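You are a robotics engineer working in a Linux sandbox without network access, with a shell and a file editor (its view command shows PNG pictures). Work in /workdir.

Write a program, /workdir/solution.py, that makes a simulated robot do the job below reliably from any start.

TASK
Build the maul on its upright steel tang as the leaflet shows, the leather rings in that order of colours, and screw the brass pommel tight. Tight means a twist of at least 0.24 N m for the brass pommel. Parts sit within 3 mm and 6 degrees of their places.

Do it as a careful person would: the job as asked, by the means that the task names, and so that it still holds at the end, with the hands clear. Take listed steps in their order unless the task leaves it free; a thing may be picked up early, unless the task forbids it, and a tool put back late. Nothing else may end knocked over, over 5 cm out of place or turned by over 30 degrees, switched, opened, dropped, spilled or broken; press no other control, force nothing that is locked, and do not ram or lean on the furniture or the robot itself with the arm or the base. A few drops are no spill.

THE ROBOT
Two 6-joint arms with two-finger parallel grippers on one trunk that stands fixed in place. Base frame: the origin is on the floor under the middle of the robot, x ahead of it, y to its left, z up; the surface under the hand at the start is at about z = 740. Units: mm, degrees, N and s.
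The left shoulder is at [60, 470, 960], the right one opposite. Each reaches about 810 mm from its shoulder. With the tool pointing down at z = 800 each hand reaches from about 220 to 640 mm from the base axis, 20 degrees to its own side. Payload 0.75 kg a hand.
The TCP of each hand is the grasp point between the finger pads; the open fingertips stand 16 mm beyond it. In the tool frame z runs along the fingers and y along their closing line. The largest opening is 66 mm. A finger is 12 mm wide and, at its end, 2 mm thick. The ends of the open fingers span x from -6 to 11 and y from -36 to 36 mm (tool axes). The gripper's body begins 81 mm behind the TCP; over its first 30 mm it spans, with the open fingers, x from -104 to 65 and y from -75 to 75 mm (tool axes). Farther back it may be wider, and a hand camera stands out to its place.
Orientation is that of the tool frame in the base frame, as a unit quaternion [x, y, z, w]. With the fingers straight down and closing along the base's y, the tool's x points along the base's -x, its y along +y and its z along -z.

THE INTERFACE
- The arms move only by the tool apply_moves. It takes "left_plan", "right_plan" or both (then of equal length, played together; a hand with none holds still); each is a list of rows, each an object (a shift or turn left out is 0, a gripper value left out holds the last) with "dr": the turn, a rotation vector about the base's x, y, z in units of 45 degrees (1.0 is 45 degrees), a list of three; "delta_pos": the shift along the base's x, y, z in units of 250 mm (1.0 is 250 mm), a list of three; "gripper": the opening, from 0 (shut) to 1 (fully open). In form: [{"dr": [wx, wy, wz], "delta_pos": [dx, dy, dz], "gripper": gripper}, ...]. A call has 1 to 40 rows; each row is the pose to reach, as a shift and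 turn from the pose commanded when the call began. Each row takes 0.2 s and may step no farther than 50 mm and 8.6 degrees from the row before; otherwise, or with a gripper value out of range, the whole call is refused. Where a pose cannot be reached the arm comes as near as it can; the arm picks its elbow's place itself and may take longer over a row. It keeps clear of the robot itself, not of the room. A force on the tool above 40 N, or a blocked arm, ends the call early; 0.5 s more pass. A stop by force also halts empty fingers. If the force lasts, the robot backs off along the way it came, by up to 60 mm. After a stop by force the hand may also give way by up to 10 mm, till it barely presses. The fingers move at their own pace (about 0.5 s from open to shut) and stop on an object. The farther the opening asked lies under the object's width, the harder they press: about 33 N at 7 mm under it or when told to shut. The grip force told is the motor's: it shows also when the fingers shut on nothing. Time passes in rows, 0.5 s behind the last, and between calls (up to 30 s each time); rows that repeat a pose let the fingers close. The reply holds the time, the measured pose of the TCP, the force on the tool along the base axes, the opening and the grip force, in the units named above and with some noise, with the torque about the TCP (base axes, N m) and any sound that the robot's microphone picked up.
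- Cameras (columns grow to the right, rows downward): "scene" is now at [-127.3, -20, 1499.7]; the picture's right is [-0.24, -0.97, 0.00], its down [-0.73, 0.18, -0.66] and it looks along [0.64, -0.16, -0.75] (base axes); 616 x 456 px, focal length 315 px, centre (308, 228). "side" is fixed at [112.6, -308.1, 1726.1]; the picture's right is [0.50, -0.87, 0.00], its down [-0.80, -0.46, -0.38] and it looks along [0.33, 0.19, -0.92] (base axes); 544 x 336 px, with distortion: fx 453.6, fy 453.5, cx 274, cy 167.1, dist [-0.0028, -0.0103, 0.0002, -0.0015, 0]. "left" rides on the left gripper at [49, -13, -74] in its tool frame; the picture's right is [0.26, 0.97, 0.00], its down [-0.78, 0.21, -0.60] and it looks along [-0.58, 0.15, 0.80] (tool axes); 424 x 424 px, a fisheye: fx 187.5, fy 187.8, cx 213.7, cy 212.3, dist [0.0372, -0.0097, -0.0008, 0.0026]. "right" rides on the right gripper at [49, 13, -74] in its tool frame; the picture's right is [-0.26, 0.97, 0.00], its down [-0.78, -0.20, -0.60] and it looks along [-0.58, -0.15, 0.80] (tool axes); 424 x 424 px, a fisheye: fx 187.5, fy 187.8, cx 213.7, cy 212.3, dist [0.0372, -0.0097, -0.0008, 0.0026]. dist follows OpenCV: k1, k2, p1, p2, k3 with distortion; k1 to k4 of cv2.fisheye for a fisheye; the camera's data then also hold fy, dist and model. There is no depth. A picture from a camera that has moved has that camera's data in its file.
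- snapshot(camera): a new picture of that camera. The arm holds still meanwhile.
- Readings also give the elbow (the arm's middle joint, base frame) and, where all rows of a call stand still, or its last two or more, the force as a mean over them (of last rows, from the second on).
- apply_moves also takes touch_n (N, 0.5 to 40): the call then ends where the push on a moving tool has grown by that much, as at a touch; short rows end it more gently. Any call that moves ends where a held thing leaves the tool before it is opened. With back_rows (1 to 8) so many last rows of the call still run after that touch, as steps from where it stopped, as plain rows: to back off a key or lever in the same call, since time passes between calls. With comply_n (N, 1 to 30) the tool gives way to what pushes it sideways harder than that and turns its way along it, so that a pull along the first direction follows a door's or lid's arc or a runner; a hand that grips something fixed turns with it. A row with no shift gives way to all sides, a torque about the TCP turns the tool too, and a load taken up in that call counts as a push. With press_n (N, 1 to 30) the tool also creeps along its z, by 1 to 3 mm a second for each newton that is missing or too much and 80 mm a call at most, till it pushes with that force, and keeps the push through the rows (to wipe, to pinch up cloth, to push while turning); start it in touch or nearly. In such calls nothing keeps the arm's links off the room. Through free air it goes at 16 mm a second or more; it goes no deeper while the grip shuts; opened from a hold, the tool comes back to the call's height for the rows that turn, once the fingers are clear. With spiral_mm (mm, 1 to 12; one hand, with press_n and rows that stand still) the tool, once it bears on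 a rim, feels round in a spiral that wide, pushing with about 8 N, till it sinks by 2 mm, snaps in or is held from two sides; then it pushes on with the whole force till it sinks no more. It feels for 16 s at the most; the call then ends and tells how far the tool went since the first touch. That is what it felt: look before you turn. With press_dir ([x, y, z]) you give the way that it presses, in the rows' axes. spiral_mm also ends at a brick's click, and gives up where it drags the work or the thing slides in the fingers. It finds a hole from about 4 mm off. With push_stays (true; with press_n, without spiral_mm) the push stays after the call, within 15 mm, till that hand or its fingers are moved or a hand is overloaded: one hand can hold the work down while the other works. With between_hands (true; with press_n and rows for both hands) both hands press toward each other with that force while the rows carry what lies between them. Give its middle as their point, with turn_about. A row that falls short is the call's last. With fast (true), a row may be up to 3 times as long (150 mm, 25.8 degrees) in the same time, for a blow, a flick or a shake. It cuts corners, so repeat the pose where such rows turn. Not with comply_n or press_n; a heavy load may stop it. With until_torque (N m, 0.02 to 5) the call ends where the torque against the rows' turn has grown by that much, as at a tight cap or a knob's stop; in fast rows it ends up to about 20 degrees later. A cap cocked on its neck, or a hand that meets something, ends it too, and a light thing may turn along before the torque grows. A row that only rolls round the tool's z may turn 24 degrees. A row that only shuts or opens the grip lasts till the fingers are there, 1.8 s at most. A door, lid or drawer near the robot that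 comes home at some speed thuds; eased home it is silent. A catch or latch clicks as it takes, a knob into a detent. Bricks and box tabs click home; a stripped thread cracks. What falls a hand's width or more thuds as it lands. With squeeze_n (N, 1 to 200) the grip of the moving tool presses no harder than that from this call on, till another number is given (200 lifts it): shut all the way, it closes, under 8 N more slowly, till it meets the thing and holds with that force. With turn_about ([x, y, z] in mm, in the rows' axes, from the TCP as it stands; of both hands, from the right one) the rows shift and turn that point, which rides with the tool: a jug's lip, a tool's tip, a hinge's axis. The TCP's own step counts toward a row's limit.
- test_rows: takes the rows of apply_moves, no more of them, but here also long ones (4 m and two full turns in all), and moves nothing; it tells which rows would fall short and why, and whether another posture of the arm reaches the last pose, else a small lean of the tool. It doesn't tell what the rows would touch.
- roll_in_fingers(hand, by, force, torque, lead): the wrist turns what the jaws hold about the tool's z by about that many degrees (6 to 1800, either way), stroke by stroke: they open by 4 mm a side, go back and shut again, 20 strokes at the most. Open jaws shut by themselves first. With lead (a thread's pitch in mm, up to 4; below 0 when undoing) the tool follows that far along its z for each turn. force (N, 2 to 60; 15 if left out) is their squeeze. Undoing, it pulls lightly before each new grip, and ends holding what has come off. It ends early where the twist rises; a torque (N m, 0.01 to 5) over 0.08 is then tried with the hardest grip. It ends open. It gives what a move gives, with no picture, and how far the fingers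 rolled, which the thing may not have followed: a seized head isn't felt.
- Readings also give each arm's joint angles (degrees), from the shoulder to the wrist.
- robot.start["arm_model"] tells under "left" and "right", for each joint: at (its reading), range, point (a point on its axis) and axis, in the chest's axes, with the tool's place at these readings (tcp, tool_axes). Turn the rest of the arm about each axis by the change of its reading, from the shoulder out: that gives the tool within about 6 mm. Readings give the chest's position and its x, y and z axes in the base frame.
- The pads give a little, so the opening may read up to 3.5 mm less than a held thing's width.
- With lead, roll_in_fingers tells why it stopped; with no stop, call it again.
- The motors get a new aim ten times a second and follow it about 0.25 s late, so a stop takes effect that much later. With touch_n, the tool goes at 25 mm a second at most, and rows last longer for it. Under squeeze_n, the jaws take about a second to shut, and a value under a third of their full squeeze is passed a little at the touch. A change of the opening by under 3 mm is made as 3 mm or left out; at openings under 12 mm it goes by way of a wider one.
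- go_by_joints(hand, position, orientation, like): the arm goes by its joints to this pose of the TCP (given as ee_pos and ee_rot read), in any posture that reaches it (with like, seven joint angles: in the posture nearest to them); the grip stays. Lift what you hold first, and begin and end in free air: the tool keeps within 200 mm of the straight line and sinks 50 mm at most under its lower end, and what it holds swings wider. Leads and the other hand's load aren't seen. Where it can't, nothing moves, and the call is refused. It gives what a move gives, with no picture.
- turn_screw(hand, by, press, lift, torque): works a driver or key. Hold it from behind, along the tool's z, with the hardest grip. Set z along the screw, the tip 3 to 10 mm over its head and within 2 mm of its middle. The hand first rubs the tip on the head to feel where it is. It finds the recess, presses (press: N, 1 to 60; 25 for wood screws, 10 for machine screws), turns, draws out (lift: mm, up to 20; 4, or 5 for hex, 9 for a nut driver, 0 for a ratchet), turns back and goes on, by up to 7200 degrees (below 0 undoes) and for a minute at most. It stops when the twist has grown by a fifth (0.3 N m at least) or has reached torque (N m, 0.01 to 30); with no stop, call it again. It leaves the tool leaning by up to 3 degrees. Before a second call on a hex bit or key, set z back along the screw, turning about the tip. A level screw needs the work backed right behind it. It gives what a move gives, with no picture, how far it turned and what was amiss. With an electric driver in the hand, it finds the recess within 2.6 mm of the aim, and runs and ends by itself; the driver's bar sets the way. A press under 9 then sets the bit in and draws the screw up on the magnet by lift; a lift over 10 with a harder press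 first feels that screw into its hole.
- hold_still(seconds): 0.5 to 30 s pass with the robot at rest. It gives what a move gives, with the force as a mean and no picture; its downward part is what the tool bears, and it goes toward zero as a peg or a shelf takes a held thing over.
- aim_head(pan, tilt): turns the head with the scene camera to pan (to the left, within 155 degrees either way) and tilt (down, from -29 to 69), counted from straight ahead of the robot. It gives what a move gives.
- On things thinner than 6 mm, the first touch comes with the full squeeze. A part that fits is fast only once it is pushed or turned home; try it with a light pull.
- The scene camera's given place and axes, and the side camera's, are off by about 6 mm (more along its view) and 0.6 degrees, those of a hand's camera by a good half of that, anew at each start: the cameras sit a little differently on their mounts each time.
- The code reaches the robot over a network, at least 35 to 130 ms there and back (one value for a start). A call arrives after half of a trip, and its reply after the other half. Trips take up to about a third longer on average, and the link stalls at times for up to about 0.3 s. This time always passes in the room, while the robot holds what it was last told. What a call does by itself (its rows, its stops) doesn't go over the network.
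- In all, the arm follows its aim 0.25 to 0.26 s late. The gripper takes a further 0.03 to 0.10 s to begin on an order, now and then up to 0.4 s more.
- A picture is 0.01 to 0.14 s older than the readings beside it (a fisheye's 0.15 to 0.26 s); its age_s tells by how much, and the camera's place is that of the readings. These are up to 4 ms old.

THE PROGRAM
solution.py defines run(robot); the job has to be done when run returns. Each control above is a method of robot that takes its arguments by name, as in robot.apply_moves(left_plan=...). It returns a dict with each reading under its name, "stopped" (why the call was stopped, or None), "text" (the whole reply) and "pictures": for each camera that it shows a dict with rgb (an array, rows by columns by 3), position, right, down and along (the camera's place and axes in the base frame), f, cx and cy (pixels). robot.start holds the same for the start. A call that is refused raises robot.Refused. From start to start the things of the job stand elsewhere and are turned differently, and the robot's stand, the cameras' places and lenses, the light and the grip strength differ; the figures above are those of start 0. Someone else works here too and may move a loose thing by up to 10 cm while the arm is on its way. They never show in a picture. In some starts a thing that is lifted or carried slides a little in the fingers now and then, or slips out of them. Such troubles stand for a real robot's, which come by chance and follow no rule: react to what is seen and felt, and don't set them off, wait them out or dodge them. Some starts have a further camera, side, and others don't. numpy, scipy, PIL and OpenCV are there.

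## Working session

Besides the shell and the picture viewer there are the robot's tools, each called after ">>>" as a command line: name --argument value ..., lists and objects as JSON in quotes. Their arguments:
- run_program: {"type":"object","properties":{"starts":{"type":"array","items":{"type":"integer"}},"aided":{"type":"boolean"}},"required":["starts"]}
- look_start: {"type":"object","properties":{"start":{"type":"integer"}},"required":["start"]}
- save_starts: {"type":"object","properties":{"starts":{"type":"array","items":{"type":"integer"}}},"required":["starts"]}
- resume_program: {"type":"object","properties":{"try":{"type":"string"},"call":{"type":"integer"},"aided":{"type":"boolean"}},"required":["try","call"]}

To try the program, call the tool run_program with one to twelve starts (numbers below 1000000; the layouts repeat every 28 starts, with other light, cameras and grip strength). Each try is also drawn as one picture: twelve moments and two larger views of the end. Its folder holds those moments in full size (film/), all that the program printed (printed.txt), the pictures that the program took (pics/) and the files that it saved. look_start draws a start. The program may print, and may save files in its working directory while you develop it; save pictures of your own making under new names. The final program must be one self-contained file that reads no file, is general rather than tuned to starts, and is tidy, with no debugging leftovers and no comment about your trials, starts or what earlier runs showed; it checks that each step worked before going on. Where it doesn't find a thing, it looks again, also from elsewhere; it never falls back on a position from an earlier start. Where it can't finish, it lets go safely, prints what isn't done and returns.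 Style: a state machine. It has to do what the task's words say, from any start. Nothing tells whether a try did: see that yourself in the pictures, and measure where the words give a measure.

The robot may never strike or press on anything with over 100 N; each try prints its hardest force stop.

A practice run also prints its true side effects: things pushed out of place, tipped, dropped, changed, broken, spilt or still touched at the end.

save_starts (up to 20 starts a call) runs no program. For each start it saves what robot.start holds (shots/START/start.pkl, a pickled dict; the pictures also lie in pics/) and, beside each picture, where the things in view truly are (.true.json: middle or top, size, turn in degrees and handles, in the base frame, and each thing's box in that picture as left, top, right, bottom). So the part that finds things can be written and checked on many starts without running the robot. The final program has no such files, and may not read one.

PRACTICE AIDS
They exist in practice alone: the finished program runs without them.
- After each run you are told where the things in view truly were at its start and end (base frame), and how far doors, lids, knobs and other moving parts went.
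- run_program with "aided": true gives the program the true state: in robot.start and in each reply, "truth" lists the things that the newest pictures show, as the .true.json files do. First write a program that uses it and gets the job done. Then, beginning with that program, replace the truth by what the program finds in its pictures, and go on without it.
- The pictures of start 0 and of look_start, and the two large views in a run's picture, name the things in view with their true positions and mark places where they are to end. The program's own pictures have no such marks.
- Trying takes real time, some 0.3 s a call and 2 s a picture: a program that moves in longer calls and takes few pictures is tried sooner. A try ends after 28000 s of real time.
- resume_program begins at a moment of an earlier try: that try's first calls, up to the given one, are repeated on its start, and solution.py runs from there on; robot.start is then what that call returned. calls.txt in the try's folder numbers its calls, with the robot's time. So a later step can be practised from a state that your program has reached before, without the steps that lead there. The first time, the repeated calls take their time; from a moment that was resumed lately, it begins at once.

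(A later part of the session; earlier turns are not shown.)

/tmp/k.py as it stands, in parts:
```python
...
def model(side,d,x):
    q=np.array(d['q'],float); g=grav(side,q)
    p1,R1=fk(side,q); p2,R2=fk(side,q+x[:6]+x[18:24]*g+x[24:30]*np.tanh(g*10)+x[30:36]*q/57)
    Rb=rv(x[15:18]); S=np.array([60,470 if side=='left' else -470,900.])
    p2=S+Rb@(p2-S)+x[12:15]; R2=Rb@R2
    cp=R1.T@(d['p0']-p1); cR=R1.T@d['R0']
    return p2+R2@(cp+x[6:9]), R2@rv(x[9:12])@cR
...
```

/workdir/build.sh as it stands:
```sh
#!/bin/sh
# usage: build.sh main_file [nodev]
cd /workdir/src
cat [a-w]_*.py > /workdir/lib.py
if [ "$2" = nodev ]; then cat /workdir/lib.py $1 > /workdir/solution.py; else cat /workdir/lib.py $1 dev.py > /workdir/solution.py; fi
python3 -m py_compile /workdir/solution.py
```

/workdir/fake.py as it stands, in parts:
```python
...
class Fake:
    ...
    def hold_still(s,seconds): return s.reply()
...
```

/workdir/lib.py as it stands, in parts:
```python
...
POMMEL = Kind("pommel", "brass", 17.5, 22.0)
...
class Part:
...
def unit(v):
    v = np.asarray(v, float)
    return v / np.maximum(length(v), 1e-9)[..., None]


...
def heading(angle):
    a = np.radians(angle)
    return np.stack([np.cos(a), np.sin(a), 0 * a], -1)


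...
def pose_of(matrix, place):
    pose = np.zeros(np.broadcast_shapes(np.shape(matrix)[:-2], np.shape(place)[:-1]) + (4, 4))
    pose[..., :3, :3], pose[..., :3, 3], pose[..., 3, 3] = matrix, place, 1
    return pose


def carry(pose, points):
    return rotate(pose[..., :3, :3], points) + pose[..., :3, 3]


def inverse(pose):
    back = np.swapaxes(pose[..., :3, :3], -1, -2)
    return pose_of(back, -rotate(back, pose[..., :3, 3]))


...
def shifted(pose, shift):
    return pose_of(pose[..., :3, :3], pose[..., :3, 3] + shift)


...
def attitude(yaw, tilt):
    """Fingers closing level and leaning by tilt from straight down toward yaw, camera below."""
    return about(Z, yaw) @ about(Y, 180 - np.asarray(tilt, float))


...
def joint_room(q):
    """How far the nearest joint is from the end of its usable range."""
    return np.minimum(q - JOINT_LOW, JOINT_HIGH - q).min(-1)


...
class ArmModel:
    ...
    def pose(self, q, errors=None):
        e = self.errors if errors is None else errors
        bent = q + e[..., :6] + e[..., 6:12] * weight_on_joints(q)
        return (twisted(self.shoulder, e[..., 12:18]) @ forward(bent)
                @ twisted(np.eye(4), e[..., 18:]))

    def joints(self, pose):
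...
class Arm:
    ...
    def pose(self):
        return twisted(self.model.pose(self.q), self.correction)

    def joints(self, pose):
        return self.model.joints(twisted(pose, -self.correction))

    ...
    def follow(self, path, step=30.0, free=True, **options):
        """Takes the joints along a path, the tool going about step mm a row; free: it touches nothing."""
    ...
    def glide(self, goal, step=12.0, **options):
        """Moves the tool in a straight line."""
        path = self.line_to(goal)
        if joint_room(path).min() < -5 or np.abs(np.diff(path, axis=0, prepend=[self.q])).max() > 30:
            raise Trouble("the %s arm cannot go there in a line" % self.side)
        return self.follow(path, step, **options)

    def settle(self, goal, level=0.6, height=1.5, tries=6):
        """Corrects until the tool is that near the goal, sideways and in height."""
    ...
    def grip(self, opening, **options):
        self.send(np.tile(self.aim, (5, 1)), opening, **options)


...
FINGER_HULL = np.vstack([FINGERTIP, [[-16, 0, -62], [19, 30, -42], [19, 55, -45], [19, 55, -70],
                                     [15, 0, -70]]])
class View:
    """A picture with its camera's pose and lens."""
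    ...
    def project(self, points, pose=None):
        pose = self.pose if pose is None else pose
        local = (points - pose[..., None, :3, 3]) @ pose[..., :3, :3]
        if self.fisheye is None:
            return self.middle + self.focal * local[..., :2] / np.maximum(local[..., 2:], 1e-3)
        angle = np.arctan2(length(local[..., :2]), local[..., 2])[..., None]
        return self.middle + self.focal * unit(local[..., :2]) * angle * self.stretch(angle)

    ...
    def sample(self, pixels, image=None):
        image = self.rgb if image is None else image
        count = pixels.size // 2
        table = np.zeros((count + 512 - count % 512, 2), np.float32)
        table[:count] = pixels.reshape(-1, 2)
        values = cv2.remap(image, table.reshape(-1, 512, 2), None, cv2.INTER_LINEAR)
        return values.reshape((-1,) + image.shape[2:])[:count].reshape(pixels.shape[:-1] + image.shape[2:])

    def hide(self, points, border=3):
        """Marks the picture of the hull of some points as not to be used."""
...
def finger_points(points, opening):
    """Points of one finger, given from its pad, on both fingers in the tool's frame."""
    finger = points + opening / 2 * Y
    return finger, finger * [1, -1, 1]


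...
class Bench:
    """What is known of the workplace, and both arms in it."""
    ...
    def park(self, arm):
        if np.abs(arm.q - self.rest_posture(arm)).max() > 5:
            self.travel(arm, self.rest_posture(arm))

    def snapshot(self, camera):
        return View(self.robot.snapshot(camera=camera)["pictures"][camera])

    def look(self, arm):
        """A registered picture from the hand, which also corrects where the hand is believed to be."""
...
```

```bash
cd /workdir; head -32 runs/011_start2/printed.txt | cut -c1-190
```

```text
head left y,t -48.0 50.0 err [ 0.3 -0.7  0.8] w 51.6 51.6 32.5 exp [110.2 260.4 823.9] true (array([111., 259., 824.]), 0, -68.0)
 relay [-139.1   98.8  787. ] (array([-139.,   99.,  787.]), 0, -140.0)
head right y,t 24.0 60.0 err [0.5 1.1 1.8] w 51.6 51.6 33.2 exp [-139.5   95.7  825.1] true (array([-140.,   96.,  826.]), 1, -140.0)
 hover [  0.2  -0.4 958.6] (array([  1.,  -1., 994.]), 1, -98.0)
  -4 [  0.9   0.4 950.1] [-0.4 -0.1  1.2]  -12 [  1.3   1.4 942.7] [0.9 0.9 0.9]  -22 [  1.2   1.6 931.2] [1.7 1.1 1.1]
  [  1.3   1.7 781.3] [-3.8 -2.1  1.2]  [  1.3   1.2 766.7] [1.2 1.7 0.1]  [  0.7   1.1 763.8] [-2.1 -0.5  4. ]
 -> (array([  1.,   0., 799.]), 0, -98.0)
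collar right y,t 48.0 45.0 err [-0.4 -0.5 -0.2] w 42.2 42.2 32.7 exp [ 94.8 -57.6 794.2] true (array([ 95., -58., 794.]), 1, 95.0)
 hover [  1.8   0.1 969.5] (array([  2.,   0., 976.]), 1, 113.0)
  -4 [ -1.3  -1.  949.7] [1.3 1.  0.1]  -12 [ -1.3  -1.3 941.5] [-0.6  0.7  1.8]  -22 [ -2.2  -1.  930.9] [2.3 1.4 0.8]
  [ -0.8  -0.6 851. ] [3.2 2.2 1.5]  [ -0.6  -0.6 838.5] [1.9 1.1 0.8]  [  0.8   0.1 835.6] [-1.7 -1.1  1.2]
 -> (array([  1.,   0., 839.]), 0, 113.0)
black ring left y,t -84.0 35.0 err [ 0.4 -0.1  0.3] w 30.8 30.8 32.6 exp [-27.1 271.7 795.4] true (array([-26., 271., 797.]), 1, -91.0)
 relay [-99.2  21.6 758. ] (array([-99.,  21., 758.]), 0, -82.0)
black ring right y,t 6.0 40.0 err [ 0.5 -0.   0.6] w 30.8 30.8 32.6 exp [-98.9  21.3 800.8] true (array([-99.,  20., 802.]), 1, -82.0)
 hover [ -0.1   0.2 960.7] (array([  1.,  -1., 967.]), 1, -28.0)
  -4 [  0.3  -0.3 948.9] [1.3 0.4 1.7]  -12 [  0.6  -0.3 940.6] [1.1 0.4 1.7]  -22 [ -1.   -0.1 931.3] [1.3 1.8 2.1]
  [  0.2   0.9 859.8] [1.1 0.4 2.1]  [ -0.3   0.3 844. ] [-0.1 -0.2  1.9]  [  0.5   1.1 843.9] [-1.   0.4  5.1]
 -> (array([  1.,   0., 850.]), 0, -28.0)
brown ring right y,t -96.0 35.0 err [-0.3  0.5 -0.7] w 28.8 28.8 32.5 exp [-152.7 -284.7  802.3] true (array([-153., -286.,  802.]), 0, 153.0)
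 hover [  0.4   0.3 961.2] (array([  2.,   2., 966.]), 0, -63.0)
  -4 [ -0.5  -1.1 944.6] [2.6 0.6 1. ]  -12 [  1.4   1.  946.3] [-2.8 -1.7  0.4]  -22 [ -0.1  -0.1 932.4] [1.2 0.7 3. ]
  [ -1.1  -0.7 873.2] [0.6 0.4 1.6]  [ -1.5  -1.3 856.2] [-3.2 -3.4  1.7]  [ -1.2  -0.5 856.4] [-9.  -5.9  2.7]
 -> (array([  1.,   1., 862.]), 0, -63.0)
brown ring left y,t -132.0 35.0 err [ 0.4 -0.4 -0.3] w 30.4 30.4 32.9 exp [-115.6  285.9  802.6] true (array([-114.,  285.,  804.]), 1, -33.0)
 relay [-99.4  20.3 758. ] (array([-98.,  19., 758.]), 0, 24.0)
brown ring right y,t 0.0 35.0 err [ 0.2 -0.5 -0.2] w 28.8 28.8 32.7 exp [-96.5  19.8 801.4] true (array([-98.,  19., 801.]), 0, 24.0)
 hover [ -0.7  -1.  960. ] (array([  0.,  -2., 966.]), 0, 72.0)
  -4 [ -1.   -2.8 953.3] [6.9 4.5 0.7]  -12 [ -0.8  -1.  941.1] [ 0.  -0.4  1.7]  -22 [ -0.7  -0.4 932.9] [1.6 1.  1.8]
  [ -0.8   0.7 885.4] [1.9 2.3 2.2]  [  0.7   0.3 870.3] [1.4 2.7 3. ]  [  0.5   0.4 867.6] [-1.7  0.2  4.5]
 -> (array([  1.,  -1., 874.]), 0, 72.0)
white ring right y,t -66.0 35.0 err [0.8 0.3 0.2] w 30.6 30.6 33.0 exp [ -42.1 -224.3  802.7] true (array([ -42., -224.,  803.]), 0, 75.0)
```

View /workdir/runs/011_start2/film.png

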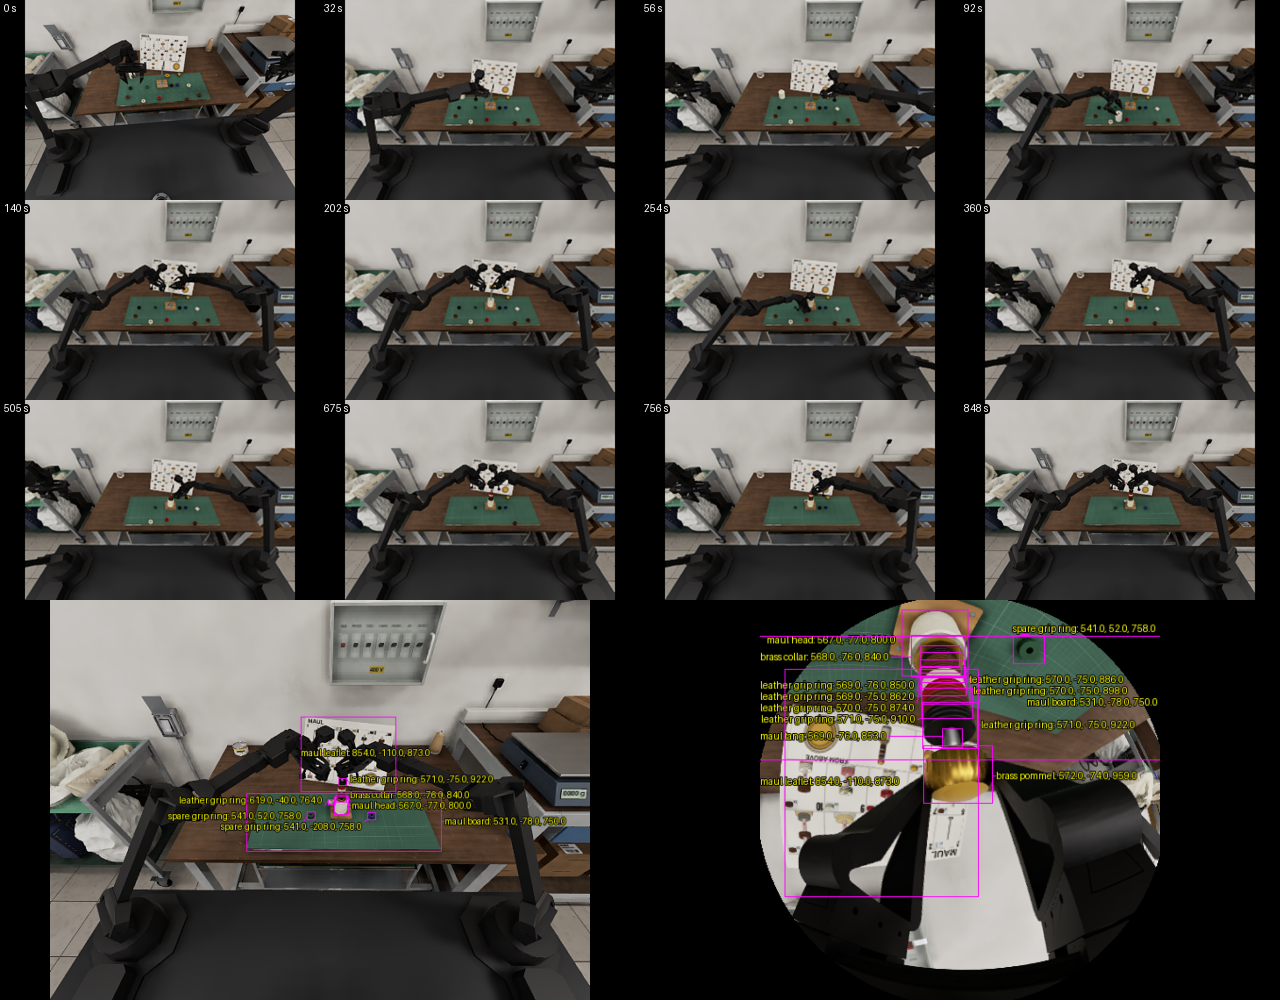

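```bash
cd /workdir; cat > logs.py <<'E'
import pickle,cv2,numpy as np
from lib import *
from PIL import Image
np.set_printoptions(precision=1,suppress=True,linewidth=220)
def load(run):
    """start, events; each look note gets .view and .call"""
    st,L=pickle.load(open(f'/workdir/runs/{run}/log.pkl','rb')); n=0; ev=[]; last=None; truth=st.get('truth')
    for a,t,k in L:
        if a!='note':
            n+=1
            if k['pictures']: last=k
            ev.append((a,n,dict(args=t,**k)))
        else:
            k=dict(k)
            if t in('look','scene'): k['pic']=list(last['pictures'].values())[0]; k['truth']=last.get('truth')
            ev.append((t,n,k))
    return st,ev
def view(k):
    p=dict(k['pic']); p['rgb']=cv2.imdecode(p['rgb'],1); v=View(p)
    if 'mount' in k:
        v.pose=k['mount']
        for hull in finger_points(FINGER_HULL,k['opening']): v.hide(hull,3)
    v.pose=k['pose']; return v
def upright(v,target,half=50,px=200,img=None):
    """perspective crop around a point, z up"""
    d=unit(target-v.eye); r=unit(np.cross(d,Z)); u=np.cross(r,d); a,b=np.meshgrid(np.linspace(-half,half,px),np.linspace(half,-half,px))
    return v.sample(v.project((target+a[...,None]*r+b[...,None]*u).reshape(-1,3)).reshape(px,px,2),img).astype(np.uint8).copy()
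def sheet(ims,cols,out='/workdir/v/a.png'):
    h=max(i.shape[0] for i in ims); w=max(i.shape[1] for i in ims); W=np.zeros((-(-len(ims)//cols)*h,cols*w,3),np.uint8)
    for i,im in enumerate(ims): W[i//cols*h:i//cols*h+im.shape[0],i%cols*w:i%cols*w+im.shape[1]]=im
    Image.fromarray(W).save(out)
E
python3 - <<'E'
from logs import *
st,ev=load('011_start2'); ims=[[],[]]
for i,(t,n,k) in enumerate(ev):
    if t=='hover':
        L=[e for e in ev[:i] if e[0]=='look'][-2:]
        for j,e in enumerate(L): ims[j].append(upright(view(e[2]),955*Z,50,250))
        print(n,k,L[0][2]['corr'],L[0][2]['n'],L[1][2]['corr'],L[1][2]['n'],L[1][2]['pose'][:3,3])
sel=[0,1,2,3,5,10]
sheet([ims[0][i] for i in sel]+[ims[1][i] for i in sel],6)
for t,n,k in ev[-26:]: print(t,n,end='; ')
E
```

```text
78 {'kind': 'head'} [ 0.  -0.1 -0.   0.2 -0.2  0.5] 46 [-0.1 -0.   0.  -0.   0.4  0.6] 140 [-124.5  142.  1044.2]
119 {'kind': 'collar'} [ 0.1  0.1  0.  -0.3 -0.3 -0.6] 110 [-0.1  0.  -0.  -0.1  0.   0.4] 134 [-126.7  139.8 1045.1]
185 {'kind': 'black ring'} [ 0.2 -0.1 -0.  -0.2 -0.4  0. ] 119 [-0.  -0.   0.   0.   0.1  0.5] 130 [-127.8  140.  1045.8]
222 {'kind': 'brown ring'} [ 0.  -0.   0.1 -0.2 -0.5  0.2] 109 [-0.1 -0.  -0.   0.   0.1  0.3] 131 [-129.   137.2 1048.5]
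284 {'kind': 'brown ring'} [-0.  -0.   0.1 -0.4 -0.3 -0. ] 110 [ 0.   0.   0.1 -0.1  0.2  0.2] 130 [-123.   145.6 1042.8]
324 {'kind': 'white ring'} [ 0.1 -0.   0.1 -0.3 -0.2 -0.2] 116 [ 0.   0.   0.   0.   0.1 -0.1] 127 [-129.8  138.2 1044.8]
359 {'kind': 'red ring'} [ 0.1 -0.   0.1 -0.3 -0.1 -0.1] 113 [ 0.1  0.   0.  -0.1  0.3  0.2] 126 [-128.   141.8 1049. ]
394 {'kind': 'white ring'} [ 0.1 -0.   0.1 -0.4 -0.1 -0.2] 104 [ 0.  -0.  -0.   0.1  0.1  0.2] 123 [-123.5  141.3 1048.4]
437 {'kind': 'brown ring'} [ 0.1  0.   0.1 -0.6 -0.  -0.1] 109 [-0.1 -0.  -0.1  0.  -0.2  0.8] 127 [-125.6  141.4 1048.6]
477 {'kind': 'black ring'} [ 0.1 -0.   0.  -0.3 -0.2 -0.2] 106 [-0.   0.  -0.  -0.  -0.   0.3] 127 [-128.6  140.9 1048.3]
511 {'kind': 'pommel'} [ 0.1  0.   0.  -0.4 -0.2 -0.2] 110 [ 0.1  0.   0.  -0.1  0.2  0.1] 131 [-127.3  142.1 1049.5]
follow 506; apply_moves 507; follow 507; apply_moves 508; follow 508; apply_moves 509; follow 509; snapshot 510; look 510; snapshot 511; look 511; hover 511; apply_moves 512; follow 512; apply_moves 513; follow 513; apply_moves 514; follow 514; apply_moves 515; follow 515; apply_moves 516; follow 516; snapshot 517; look 517; snapshot 518; look 518; 
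```

View /workdir/v/a.png

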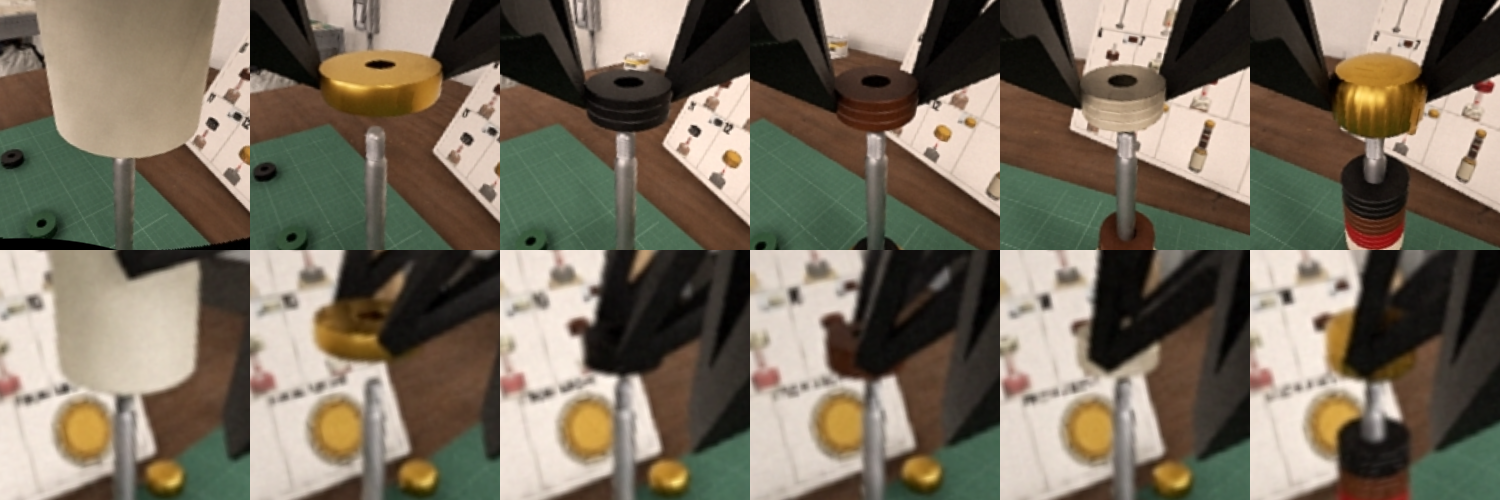

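```bash
cd /workdir; python3 - <<'E'
from logs import *
import base64
st,ev=load('011_start2'); N=511
S={}
for side in('left','right'):
    k=[k for t,n,k in ev if t=='look' and n<=N and k['side']==side][-1]; f=[k for t,n,k in ev if t=='follow' and n<=N and k['side']==side][-1]
    S[side]=dict(errors=k['errors'],mount=k['mount'],shoulder=k['shoulder'],aim=f['aim'],corr=k['corr'])
S['start']={k:v for k,v in st.items() if k in('arm_model','chest position')}
S['pics']={c:dict(st['pictures'][c],rgb=np.zeros((4,4,3),np.uint8)) for c in('left','right')}
open('/tmp/state.txt','w').write("STATE=%r\n"%base64.b64encode(pickle.dumps(S)))
E
cat > /tmp/x3.py <<'E'
import base64,pickle
def restore(robot):
    S=pickle.loads(base64.b64decode(STATE)); r=robot.hold_still(seconds=0.5)
    robot.start=dict(r,**S['start']); robot.start['pictures']=S['pics']; b=Bench(robot); robot.tang=np.array([566,-78,0.])
    for a in b.arms:
        s=S[a.side]; a.model.errors=s['errors']; a.model.covariance*=1e-6; a.model.shoulder=s['shoulder']; a.mount=s['mount']; a.aim=s['aim']; a.correction=s['corr']; a.mount_known=True; a.model.learn=lambda *a:None
    return b
def pom(robot):
    robot.snapshot(camera='scene'); t=[t for t in robot.truth if 'pommel' in t['name']]
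    return t and (np.array(t[0]['centre'])-robot.tang,t[0]['tilt'],t[0]['yaw'])
def run(robot):
    b=restore(robot); arm=b.arms[1]; b.park(b.arms[0])
    arm.held=Part(POMMEL,carry(inverse(arm.pose),np.array([1.5,0,971])),Z)
    d=-arm.model.shoulder[:3,3]; rad=np.degrees(np.arctan2(d[1],d[0]))
    def at(z,yaw,tilt=35): R=attitude(rad+yaw,tilt); return pose_of(R,(z+11)*Z-R@G)
    G=arm.held.centre; zz=lambda: carry(arm.pose,G)-11*Z
    Y_=np.arange(0,90); span=Y_[joint_room(arm.joints(np.array([at(950,y) for y in Y_])))>0].max(); print('span',span)
    def arc(z,y0,y1,step=30,**k): return arm.follow(arm.joints(np.array([at(z,y) for y in np.linspace(y0,y1,20)[1:]])),step,**k)
    y=arm.pose[:3,2]; y=np.degrees(np.arctan2(y[1],y[0]))-rad
    arc(961,y,span); arm.settle(at(957,span),.5); arm.glide(at(949,span),3,free=False); arm.glide(at(945,span),3,free=False); z=zz()[2]; print(zz(),pom(robot))
    for i in range(22):
        T=[]
        for a,c in((span,0),(0,-span)):
            arc(z-2.5,a,c,free=False); T.append(np.r_[zz(),arm.force,100*arm.torque[2]])
        z=zz()[2]; yy=arm.pose[:3,2]; yy=np.degrees(np.arctan2(yy[1],yy[0]))-rad
        arm.grip(46); p=pom(robot)
        print(i,*T,'%.1f'%(yy+span),p)
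        arc(z,-span,span); t0=arm.torque[2]; arm.settle(at(z,span),1,1,3); arm.grip(0)
    arm.grip(50); arm.glide(shifted(arm.pose,-50*heading(rad+span)+20*Z)); b.look(arm)
E
cat /tmp/state.txt /tmp/x3.py > src/x3.py; ./build.sh x3.py
```

```text
(no output)
```

>>> resume_program --try "011_start2" --call 511 --aided true

```text
start 2: the program ran to its end; ended at 1249 s after 170 calls; force stops 0; side effects: none; picture: runs/012_start2/film.png
truly, at the start (base frame, mm): maul head middle [678.0, 181.0, 787.0], turned -68.0 degrees; brass collar middle [663.0, -135.0, 757.0], turned 95.0 degrees; leather grip ring middle [541.0, 192.0, 758.0], turned -90.0 degrees; leather grip ring middle [413.0, -363.0, 758.0], turned 157.0 degrees; leather grip ring middle [450.0, 208.0, 758.0], turned -34.0 degrees; leather grip ring middle [526.0, -302.0, 758.0], turned 75.0 degrees; leather grip ring middle [414.0, -42.0, 758.0], turned -25.0 degrees; leather grip ring middle [395.0, 83.0, 758.0], turned 72.0 degrees; leather grip ring middle [384.0, -255.0, 758.0], turned 61.0 degrees; leather grip ring middle [539.0, -156.0, 758.0], turned 107.0 degrees; brass pommel middle [665.0, -245.0, 763.0], turned -1.0 degrees; spare grip ring middle [541.0, 52.0, 758.0], turned -90.0 degrees; maul tang middle [566.0, -78.0, 853.0], turned -90.0 degrees; maul board middle [531.0, -78.0, 750.0], turned -90.0 degrees
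truly, at the end (base frame, mm): maul head middle [566.0, -78.0, 799.0], turned -101.0 degrees; brass collar middle [566.0, -78.0, 839.0], turned 111.0 degrees; leather grip ring middle [566.0, -77.0, 850.0], turned -30.0 degrees; leather grip ring middle [567.0, -78.0, 862.0], turned -65.0 degrees; leather grip ring middle [567.0, -78.0, 874.0], turned 72.0 degrees; leather grip ring middle [566.0, -78.0, 886.0], turned 169.0 degrees; leather grip ring middle [566.0, -78.0, 898.0], turned -7.0 degrees; leather grip ring middle [620.0, -40.0, 764.0], turned -149.0 degrees; leather grip ring middle [566.0, -78.0, 910.0], turned 173.0 degrees; leather grip ring middle [566.0, -77.0, 922.0], turned 72.0 degrees; brass pommel middle [566.0, -78.0, 951.0], turned 58.0 degrees; maul tang middle [566.0, -78.0, 853.0], turned -92.0 degrees; spare grip ring middle [541.0, -208.0, 758.0], turned -90.0 degrees; maul board middle [531.0, -78.0, 750.0], turned -90.0 degrees; spare grip ring middle [541.0, 52.0, 758.0], turned -90.0 degrees; maul leaflet middle [854.0, -110.0, 873.0], turned -103.0 degrees
0.2  11. ] [  3.2  -1.  947.2   2.4   2.1   5.7   2. ] -0.3 (array([  0.,   0., 957.]), 0, 23.0)
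4 [  5.2   0.1 946.6   8.2   5.4  -0.2  11. ] [  2.8  -2.9 946.3  -8.6  -9.3  -0.7  14. ] 0.3 (array([  0.,   0., 956.]), 0, -77.0)
5 [  6.4   1.5 947.    8.    5.5   0.2   9. ] [  3.2  -2.1 946.5   0.8   0.8   4.   14. ] 0.5 (array([  0.,   0., 956.]), 0, -176.0)
6 [  4.8   0.9 947.1   8.2   5.6   0.8   9. ] [  1.7  -1.7 946.5  -9.6  -9.4   0.4  15. ] 0.5 (array([  0.,   0., 956.]), 0, 86.0)
7 [  6.7   2.2 946.6   7.1   4.    1.4   8. ] [  3.3  -1.4 945.6  -3.4  -4.6   1.1  15. ] 0.1 (array([  0.,   0., 955.]), 0, -14.0)
8 [  6.6   1.2 945.2   8.4   5.3   2.7  11. ] [  1.3  -0.1 944.4  -8.9 -10.3   1.6  14. ] 0.3 (array([  0.,   0., 955.]), 0, -116.0)
9 [  3.5   1.8 947.5   7.4   4.1   2.1  10. ] [  0.    0.1 946.4  -9.3  -9.1   1.1  11. ] 1.8 (array([  0.,   0., 955.]), 0, 151.0)
10 [  4.7   1.4 946.9   8.6   5.    2.5  14. ] [  1.   -0.1 946.3  -8.5  -8.9   0.9  12. ] 0.9 (array([  0.,   0., 954.]), 0, 53.0)
11 [  7.5   3.3 944.5   9.3   5.3   1.5  10. ] [  2.4  -3.  944.  -10.4 -11.8  -0.4  16. ] 0.3 (array([  0.,   0., 954.]), 0, -48.0)
12 [  1.9   0.5 941.3   8.3   6.2   0.8   8. ] [  0.7  -2.6 941.3  -8.3  -9.3   0.2  11. ] 1.0 (array([  0.,   0., 954.]), 0, -146.0)
13 [  4.7   2.1 942.1   8.9   4.5   1.8  12. ] [  1.   -0.8 941.5  -9.2  -9.4   0.   13. ] 0.6 (array([  0.,   0., 953.]), 0, 116.0)
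14 [  3.3  -0.2 942.6   7.2   4.9   2.4  10. ] [  4.6  -2.1 942.2  -6.   -7.3   1.8  14. ] 0.1 (array([  0.,   0., 953.]), 0, 17.0)
15 [  5.1   2.  943.1   8.3   4.7   2.4  10. ] [  2.    0.6 942.3  -9.3  -9.9   0.7  13. ] 0.6 (array([  0.,   0., 953.]), 0, -85.0)
16 [  3.1   0.4 942.3   7.4   4.4   2.1  14. ] [  1.7  -0.9 942.   -9.2  -9.3  -0.1  15. ] 1.2 (array([  0.,   0., 952.]), 0, 178.0)
17 [  4.4   2.3 941.3   7.1   3.6   0.9   5. ] [  3.3  -1.9 941.1  -9.9 -11.4   0.1   9. ] 0.4 (array([  0.,   0., 952.]), 0, 80.0)
18 [  3.1  -0.5 941.4   7.9   5.    2.6  13. ] [  0.5  -1.4 940.8  -8.4 -10.3  -0.3  15. ] 1.3 (array([  0.,   0., 952.]), 0, -21.0)
19 [  1.7   0.1 940.7   7.8   4.5   1.7  11. ] [  1.1  -0.8 940.5  -8.1  -9.2   0.   14. ] 1.0 (array([  0.,   0., 951.]), 0, -118.0)
20 [  3.8   1.2 941.4   8.6   5.4   2.8  13. ] [  2.5  -1.6 941.   -9.5 -10.7   1.6  12. ] 0.7 (array([  0.,   0., 951.]), 0, 144.0)
21 [  4.2   1.1 942.4   7.2   5.    2.4  10. ] [  3.7  -1.5 941.7  -1.5  -2.2   1.6   5. ] 0.2 (array([  0.,   0., 951.]), 0, 58.0)
calls 170 cpu 2
```

```bash
cd /workdir; tail -12 runs/012_start2/calls.txt; head -8 runs/012_start2/printed.txt | cut -c1-200; python3 - <<'E'
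from logs import *
st,ev=load('012_start2')
for t,n,k in ev[-40:]:
    if t=='apply_moves': print(n,k['time'],k['right_wrist_torque'],k['right_force'],k['right_width'],k['right_joint angles'])
print([k for t,n,k in ev if t=='apply_moves'][-1]['text'])
E
```

```text
670 1221.5 s snapshot
671 1227.0 s apply_moves
672 1228.8 s apply_moves
673 1232.0 s apply_moves
674 1235.3 s apply_moves
675 1237.1 s apply_moves
676 1237.2 s snapshot
677 1242.8 s apply_moves
678 1244.5 s apply_moves
679 1247.2 s apply_moves
680 1249.3 s apply_moves
681 1249.4 s snapshot
span 49
[  0.7   1.1 947.7] (array([  1.,   1., 958.]), 0, 55.0)
0 [  2.9   0.5 947.6   8.7   5.    2.1  10. ] [  0.1  -1.8 947.5  -8.   -8.8   0.7  11. ] 0.2 (array([  0.,   0., 958.]), 0, -44.0)
1 [  2.3   0.4 948.3   6.5   4.3  -0.2  10. ] [ -1.2  -1.2 948.   -8.   -8.1  -0.5  10. ] 0.2 (array([  0.,   0., 958.]), 0, -145.0)
2 [  4.3   2.6 948.7   8.9   5.7  -0.4   5. ] [  1.8  -1.6 948.   -6.4  -8.6   1.1  18. ] 0.7 (array([  0.,   0., 957.]), 0, 121.0)
3 [  7.9   2.8 947.9   9.    4.8   0.2  11. ] [  3.2  -1.  947.2   2.4   2.1   5.7   2. ] -0.3 (array([  0.,   0., 957.]), 0, 23.0)
4 [  5.2   0.1 946.6   8.2   5.4  -0.2  11. ] [  2.8  -2.9 946.3  -8.6  -9.3  -0.7  14. ] 0.3 (array([  0.,   0., 956.]), 0, -77.0)
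5 [  6.4   1.5 947.    8.    5.5   0.2   9. ] [  3.2  -2.1 946.5   0.8   0.8   4.   14. ] 0.5 (array([  0.,   0., 956.]), 0, -176.0)
145 1186.0 [-0.19, 0.03, 0.15] [-8.4, -10.3, -0.3] 33.8 [45.5, 50.5, 0.0, 35.4, -27.7, 75.5, 59.2]
146 1188.7 [0.05, 0.0, 0.06] [-2.8, -3.9, -1.3] 45.8 [45.5, 50.5, 0.0, 35.3, -27.7, 75.6, 59.2]
148 1194.4 [-0.06, -0.03, -0.09] [-11.3, -5.7, -2.0] 45.8 [28.1, 54.6, 0.0, 27.8, 31.3, 80.5, -60.8]
149 1196.1 [0.0, 0.0, -0.06] [-7.6, -3.3, 0.0] 33.6 [28.1, 54.6, 0.0, 27.8, 31.3, 80.5, -60.8]
150 1199.5 [-0.22, -0.08, 0.11] [7.8, 4.5, 1.7] 33.6 [36.6, 37.4, 0.0, 59.8, 3.0, 48.9, -3.1]
151 1202.7 [-0.22, -0.03, 0.14] [-8.1, -9.2, 0.0] 33.6 [45.5, 51.1, 0.0, 34.3, -27.6, 76.1, 58.5]
152 1205.3 [0.09, 0.0, 0.07] [-3.9, -4.2, -1.1] 45.6 [45.5, 51.2, 0.0, 34.0, -27.6, 76.4, 58.6]
154 1211.0 [-0.05, 0.0, -0.04] [-11.3, -5.6, -1.3] 45.6 [28.1, 53.5, 0.0, 29.8, 31.3, 79.6, -61.4]
155 1212.8 [-0.02, 0.11, 0.01] [-10.2, -6.2, 1.0] 34.2 [28.1, 53.6, 0.0, 29.5, 31.3, 79.7, -61.4]
156 1216.0 [-0.17, -0.03, 0.13] [8.6, 5.4, 2.8] 34.2 [36.5, 37.8, 0.0, 58.8, 3.1, 49.3, -2.9]
157 1219.2 [-0.27, -0.02, 0.12] [-9.5, -10.7, 1.6] 34.2 [45.4, 51.6, 0.0, 33.3, -27.6, 76.6, 58.9]
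158 1221.4 [-0.07, 0.0, -0.05] [-3.7, -3.5, -1.0] 46.2 [45.4, 51.6, 0.0, 33.2, -27.5, 76.9, 58.9]
160 1227.0 [-0.03, -0.01, -0.14] [-6.2, -2.4, -1.1] 46.2 [28.1, 54.3, 0.0, 28.1, 31.4, 80.4, -61.0]
161 1228.8 [0.0, -0.03, -0.08] [-9.1, -4.4, -0.1] 34.4 [28.1, 54.4, 0.0, 28.0, 31.4, 80.4, -61.0]
162 1232.0 [-0.25, -0.01, 0.1] [7.2, 5.0, 2.4] 34.4 [36.6, 37.8, 0.0, 58.6, 2.7, 49.4, -2.4]
163 1235.3 [-0.55, 0.14, 0.05] [-1.5, -2.2, 1.6] 33.6 [45.4, 52.4, 0.0, 31.6, -27.8, 77.6, 58.7]
164 1237.1 [-0.14, 0.04, 0.03] [1.4, 2.5, 2.4] 45.6 [45.7, 52.4, 0.0, 31.7, -27.6, 77.2, 59.5]
166 1242.8 [-0.02, -0.03, -0.07] [-11.8, -6.7, -1.7] 45.6 [28.3, 54.2, 0.0, 28.3, 30.8, 80.5, -60.4]
167 1244.5 [0.12, 0.01, -0.07] [-7.7, -3.6, 0.2] 34.4 [28.2, 54.1, 0.0, 28.5, 31.2, 80.2, -60.7]
168 1247.2 [0.09, -0.05, -0.04] [-3.8, -1.6, -1.4] 50.4 [28.2, 54.1, 0.0, 28.4, 31.2, 80.4, -60.7]
169 1249.3 [-0.06, 0.02, -0.07] [13.1, 5.7, 1.2] 50.4 [23.6, 44.9, 0.0, 42.5, 32.9, 78.7, -67.1]
time: 1249.3
left_ee_pos: [302.5, 513.6, 1087.8]
left_ee_rot: [-0.09, 0.993, 0.007, 0.081]
left_force: [0.5, 0.3, -0.2]
left_wrist_torque: [0.01, -0.03, 0.03]
left_width: 46.4
left_finger_force: 0.0
left_joint angles: [-10.2, -27.2, 0.0, 111.3, -0.1, 86.7, 0.1]
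left_elbow: [-23.0, 454.8, 1253.7]
right_ee_pos: [566.8, -131.7, 981.6]
right_ee_rot: [-0.662, 0.685, 0.22, 0.213]
right_force: [13.1, 5.7, 1.2]
right_wrist_torque: [-0.06, 0.02, -0.07]
right_width: 50.4
right_finger_force: 0.0
right_joint angles: [23.6, 44.9, 0.0, 42.5, 32.9, 78.7, -67.1]
right_elbow: [293.0, -368.1, 1130.9]
right joints allow a turn about the tool's z of: [240.0, -100.0]
chest position: [-0.1, -0.1, 960.2]
chest axes: [[1.0, 0.0, 0.0], [0.0, 1.0, 0.0], [0.0, 0.0, 1.0]]
head pan, tilt: [-0.1, 45.0]
```

```bash
cd /workdir; ls -l --time-style=full-iso src/x3.py src/x2.py runs/012_start2 runs/011_start2 runs/010_start2 runs/008_start0 runs/008_start7 | awk '{print $7,$9}' | cut -c1-8,19-; ls -l --time-style=full-iso runs/012_start2/pics/*.png | awk '{print $7,$9}' | cut -c1-8,19- | sed -n '1p;2p;5p;10p;20p;$p'; ls -l --time-style=full-iso runs/011_start2/pics/*.png | awk '{print $7,$9}' | cut -c1-8,19- | sed -n '1~12p'; nproc; ps aux --sort=-%cpu | head -4 | cut -c1-200
```

```text
15:53:08 src/x2.py
16:22:34 src/x3.py
 
 
 
00:00:00 calls.txt
15:46:45 film
00:00:00 film.png
15:46:34 log.pkl
15:46:29 pics
15:46:34 printed.txt
15:44:08 solution.py
 
 
 
00:00:00 calls.txt
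15:46:55 film
00:00:00 film.png
15:46:42 log.pkl
15:46:35 pics
15:46:42 printed.txt
15:44:08 solution.py
 
 
 
00:00:00 calls.txt
15:52:57 film
00:00:00 film.png
15:52:48 log.pkl
15:52:48 pics
15:52:48 printed.txt
15:51:25 solution.py
 
 
 
00:00:00 calls.txt
16:20:46 film
00:00:00 film.png
16:18:58 log.pkl
16:18:58 pics
16:18:58 printed.txt
15:53:50 solution.py
 
 
 
00:00:00 calls.txt
17:14:30 film
00:00:00 film.png
17:13:46 log.pkl
17:13:46 pics
17:13:46 printed.txt
16:23:34 solution.py
00:00:00 runs/012_start2/pics/564_left.png
00:00:00 runs/012_start2/pics/576_scene.png
00:00:00 runs/012_start2/pics/595_scene.png
00:00:00 runs/012_start2/pics/632_scene.png
00:00:00 runs/012_start2/pics/705_scene.png
00:00:00 runs/012_start2/pics/734_right.png
00:00:00 runs/011_start2/pics/000_left.png
00:00:00 runs/011_start2/pics/032_right.png
00:00:00 runs/011_start2/pics/079_right.png
00:00:00 runs/011_start2/pics/143_right.png
00:00:00 runs/011_start2/pics/207_right.png
00:00:00 runs/011_start2/pics/258_left.png
00:00:00 runs/011_start2/pics/320_right.png
00:00:00 runs/011_start2/pics/372_right.png
00:00:00 runs/011_start2/pics/422_right.png
00:00:00 runs/011_start2/pics/476_right.png
00:00:00 runs/011_start2/pics/533_right.png
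2
USER       PID %CPU %MEM    VSZ   RSS TTY      STAT START   TIME COMMAND
root         1  0.2  0.3  65004 13016 ?        S<Ll 15:00   0:19 /process_api --firecracker-init --addr 0.0.0.0:2024 --max-ws-buffer-size 32768 --block-local-connections --log-vsock-port 5002 --contro
root      2345  0.1  0.0      0     0 ?        I    17:13   0:00 [kdamond.0]
```

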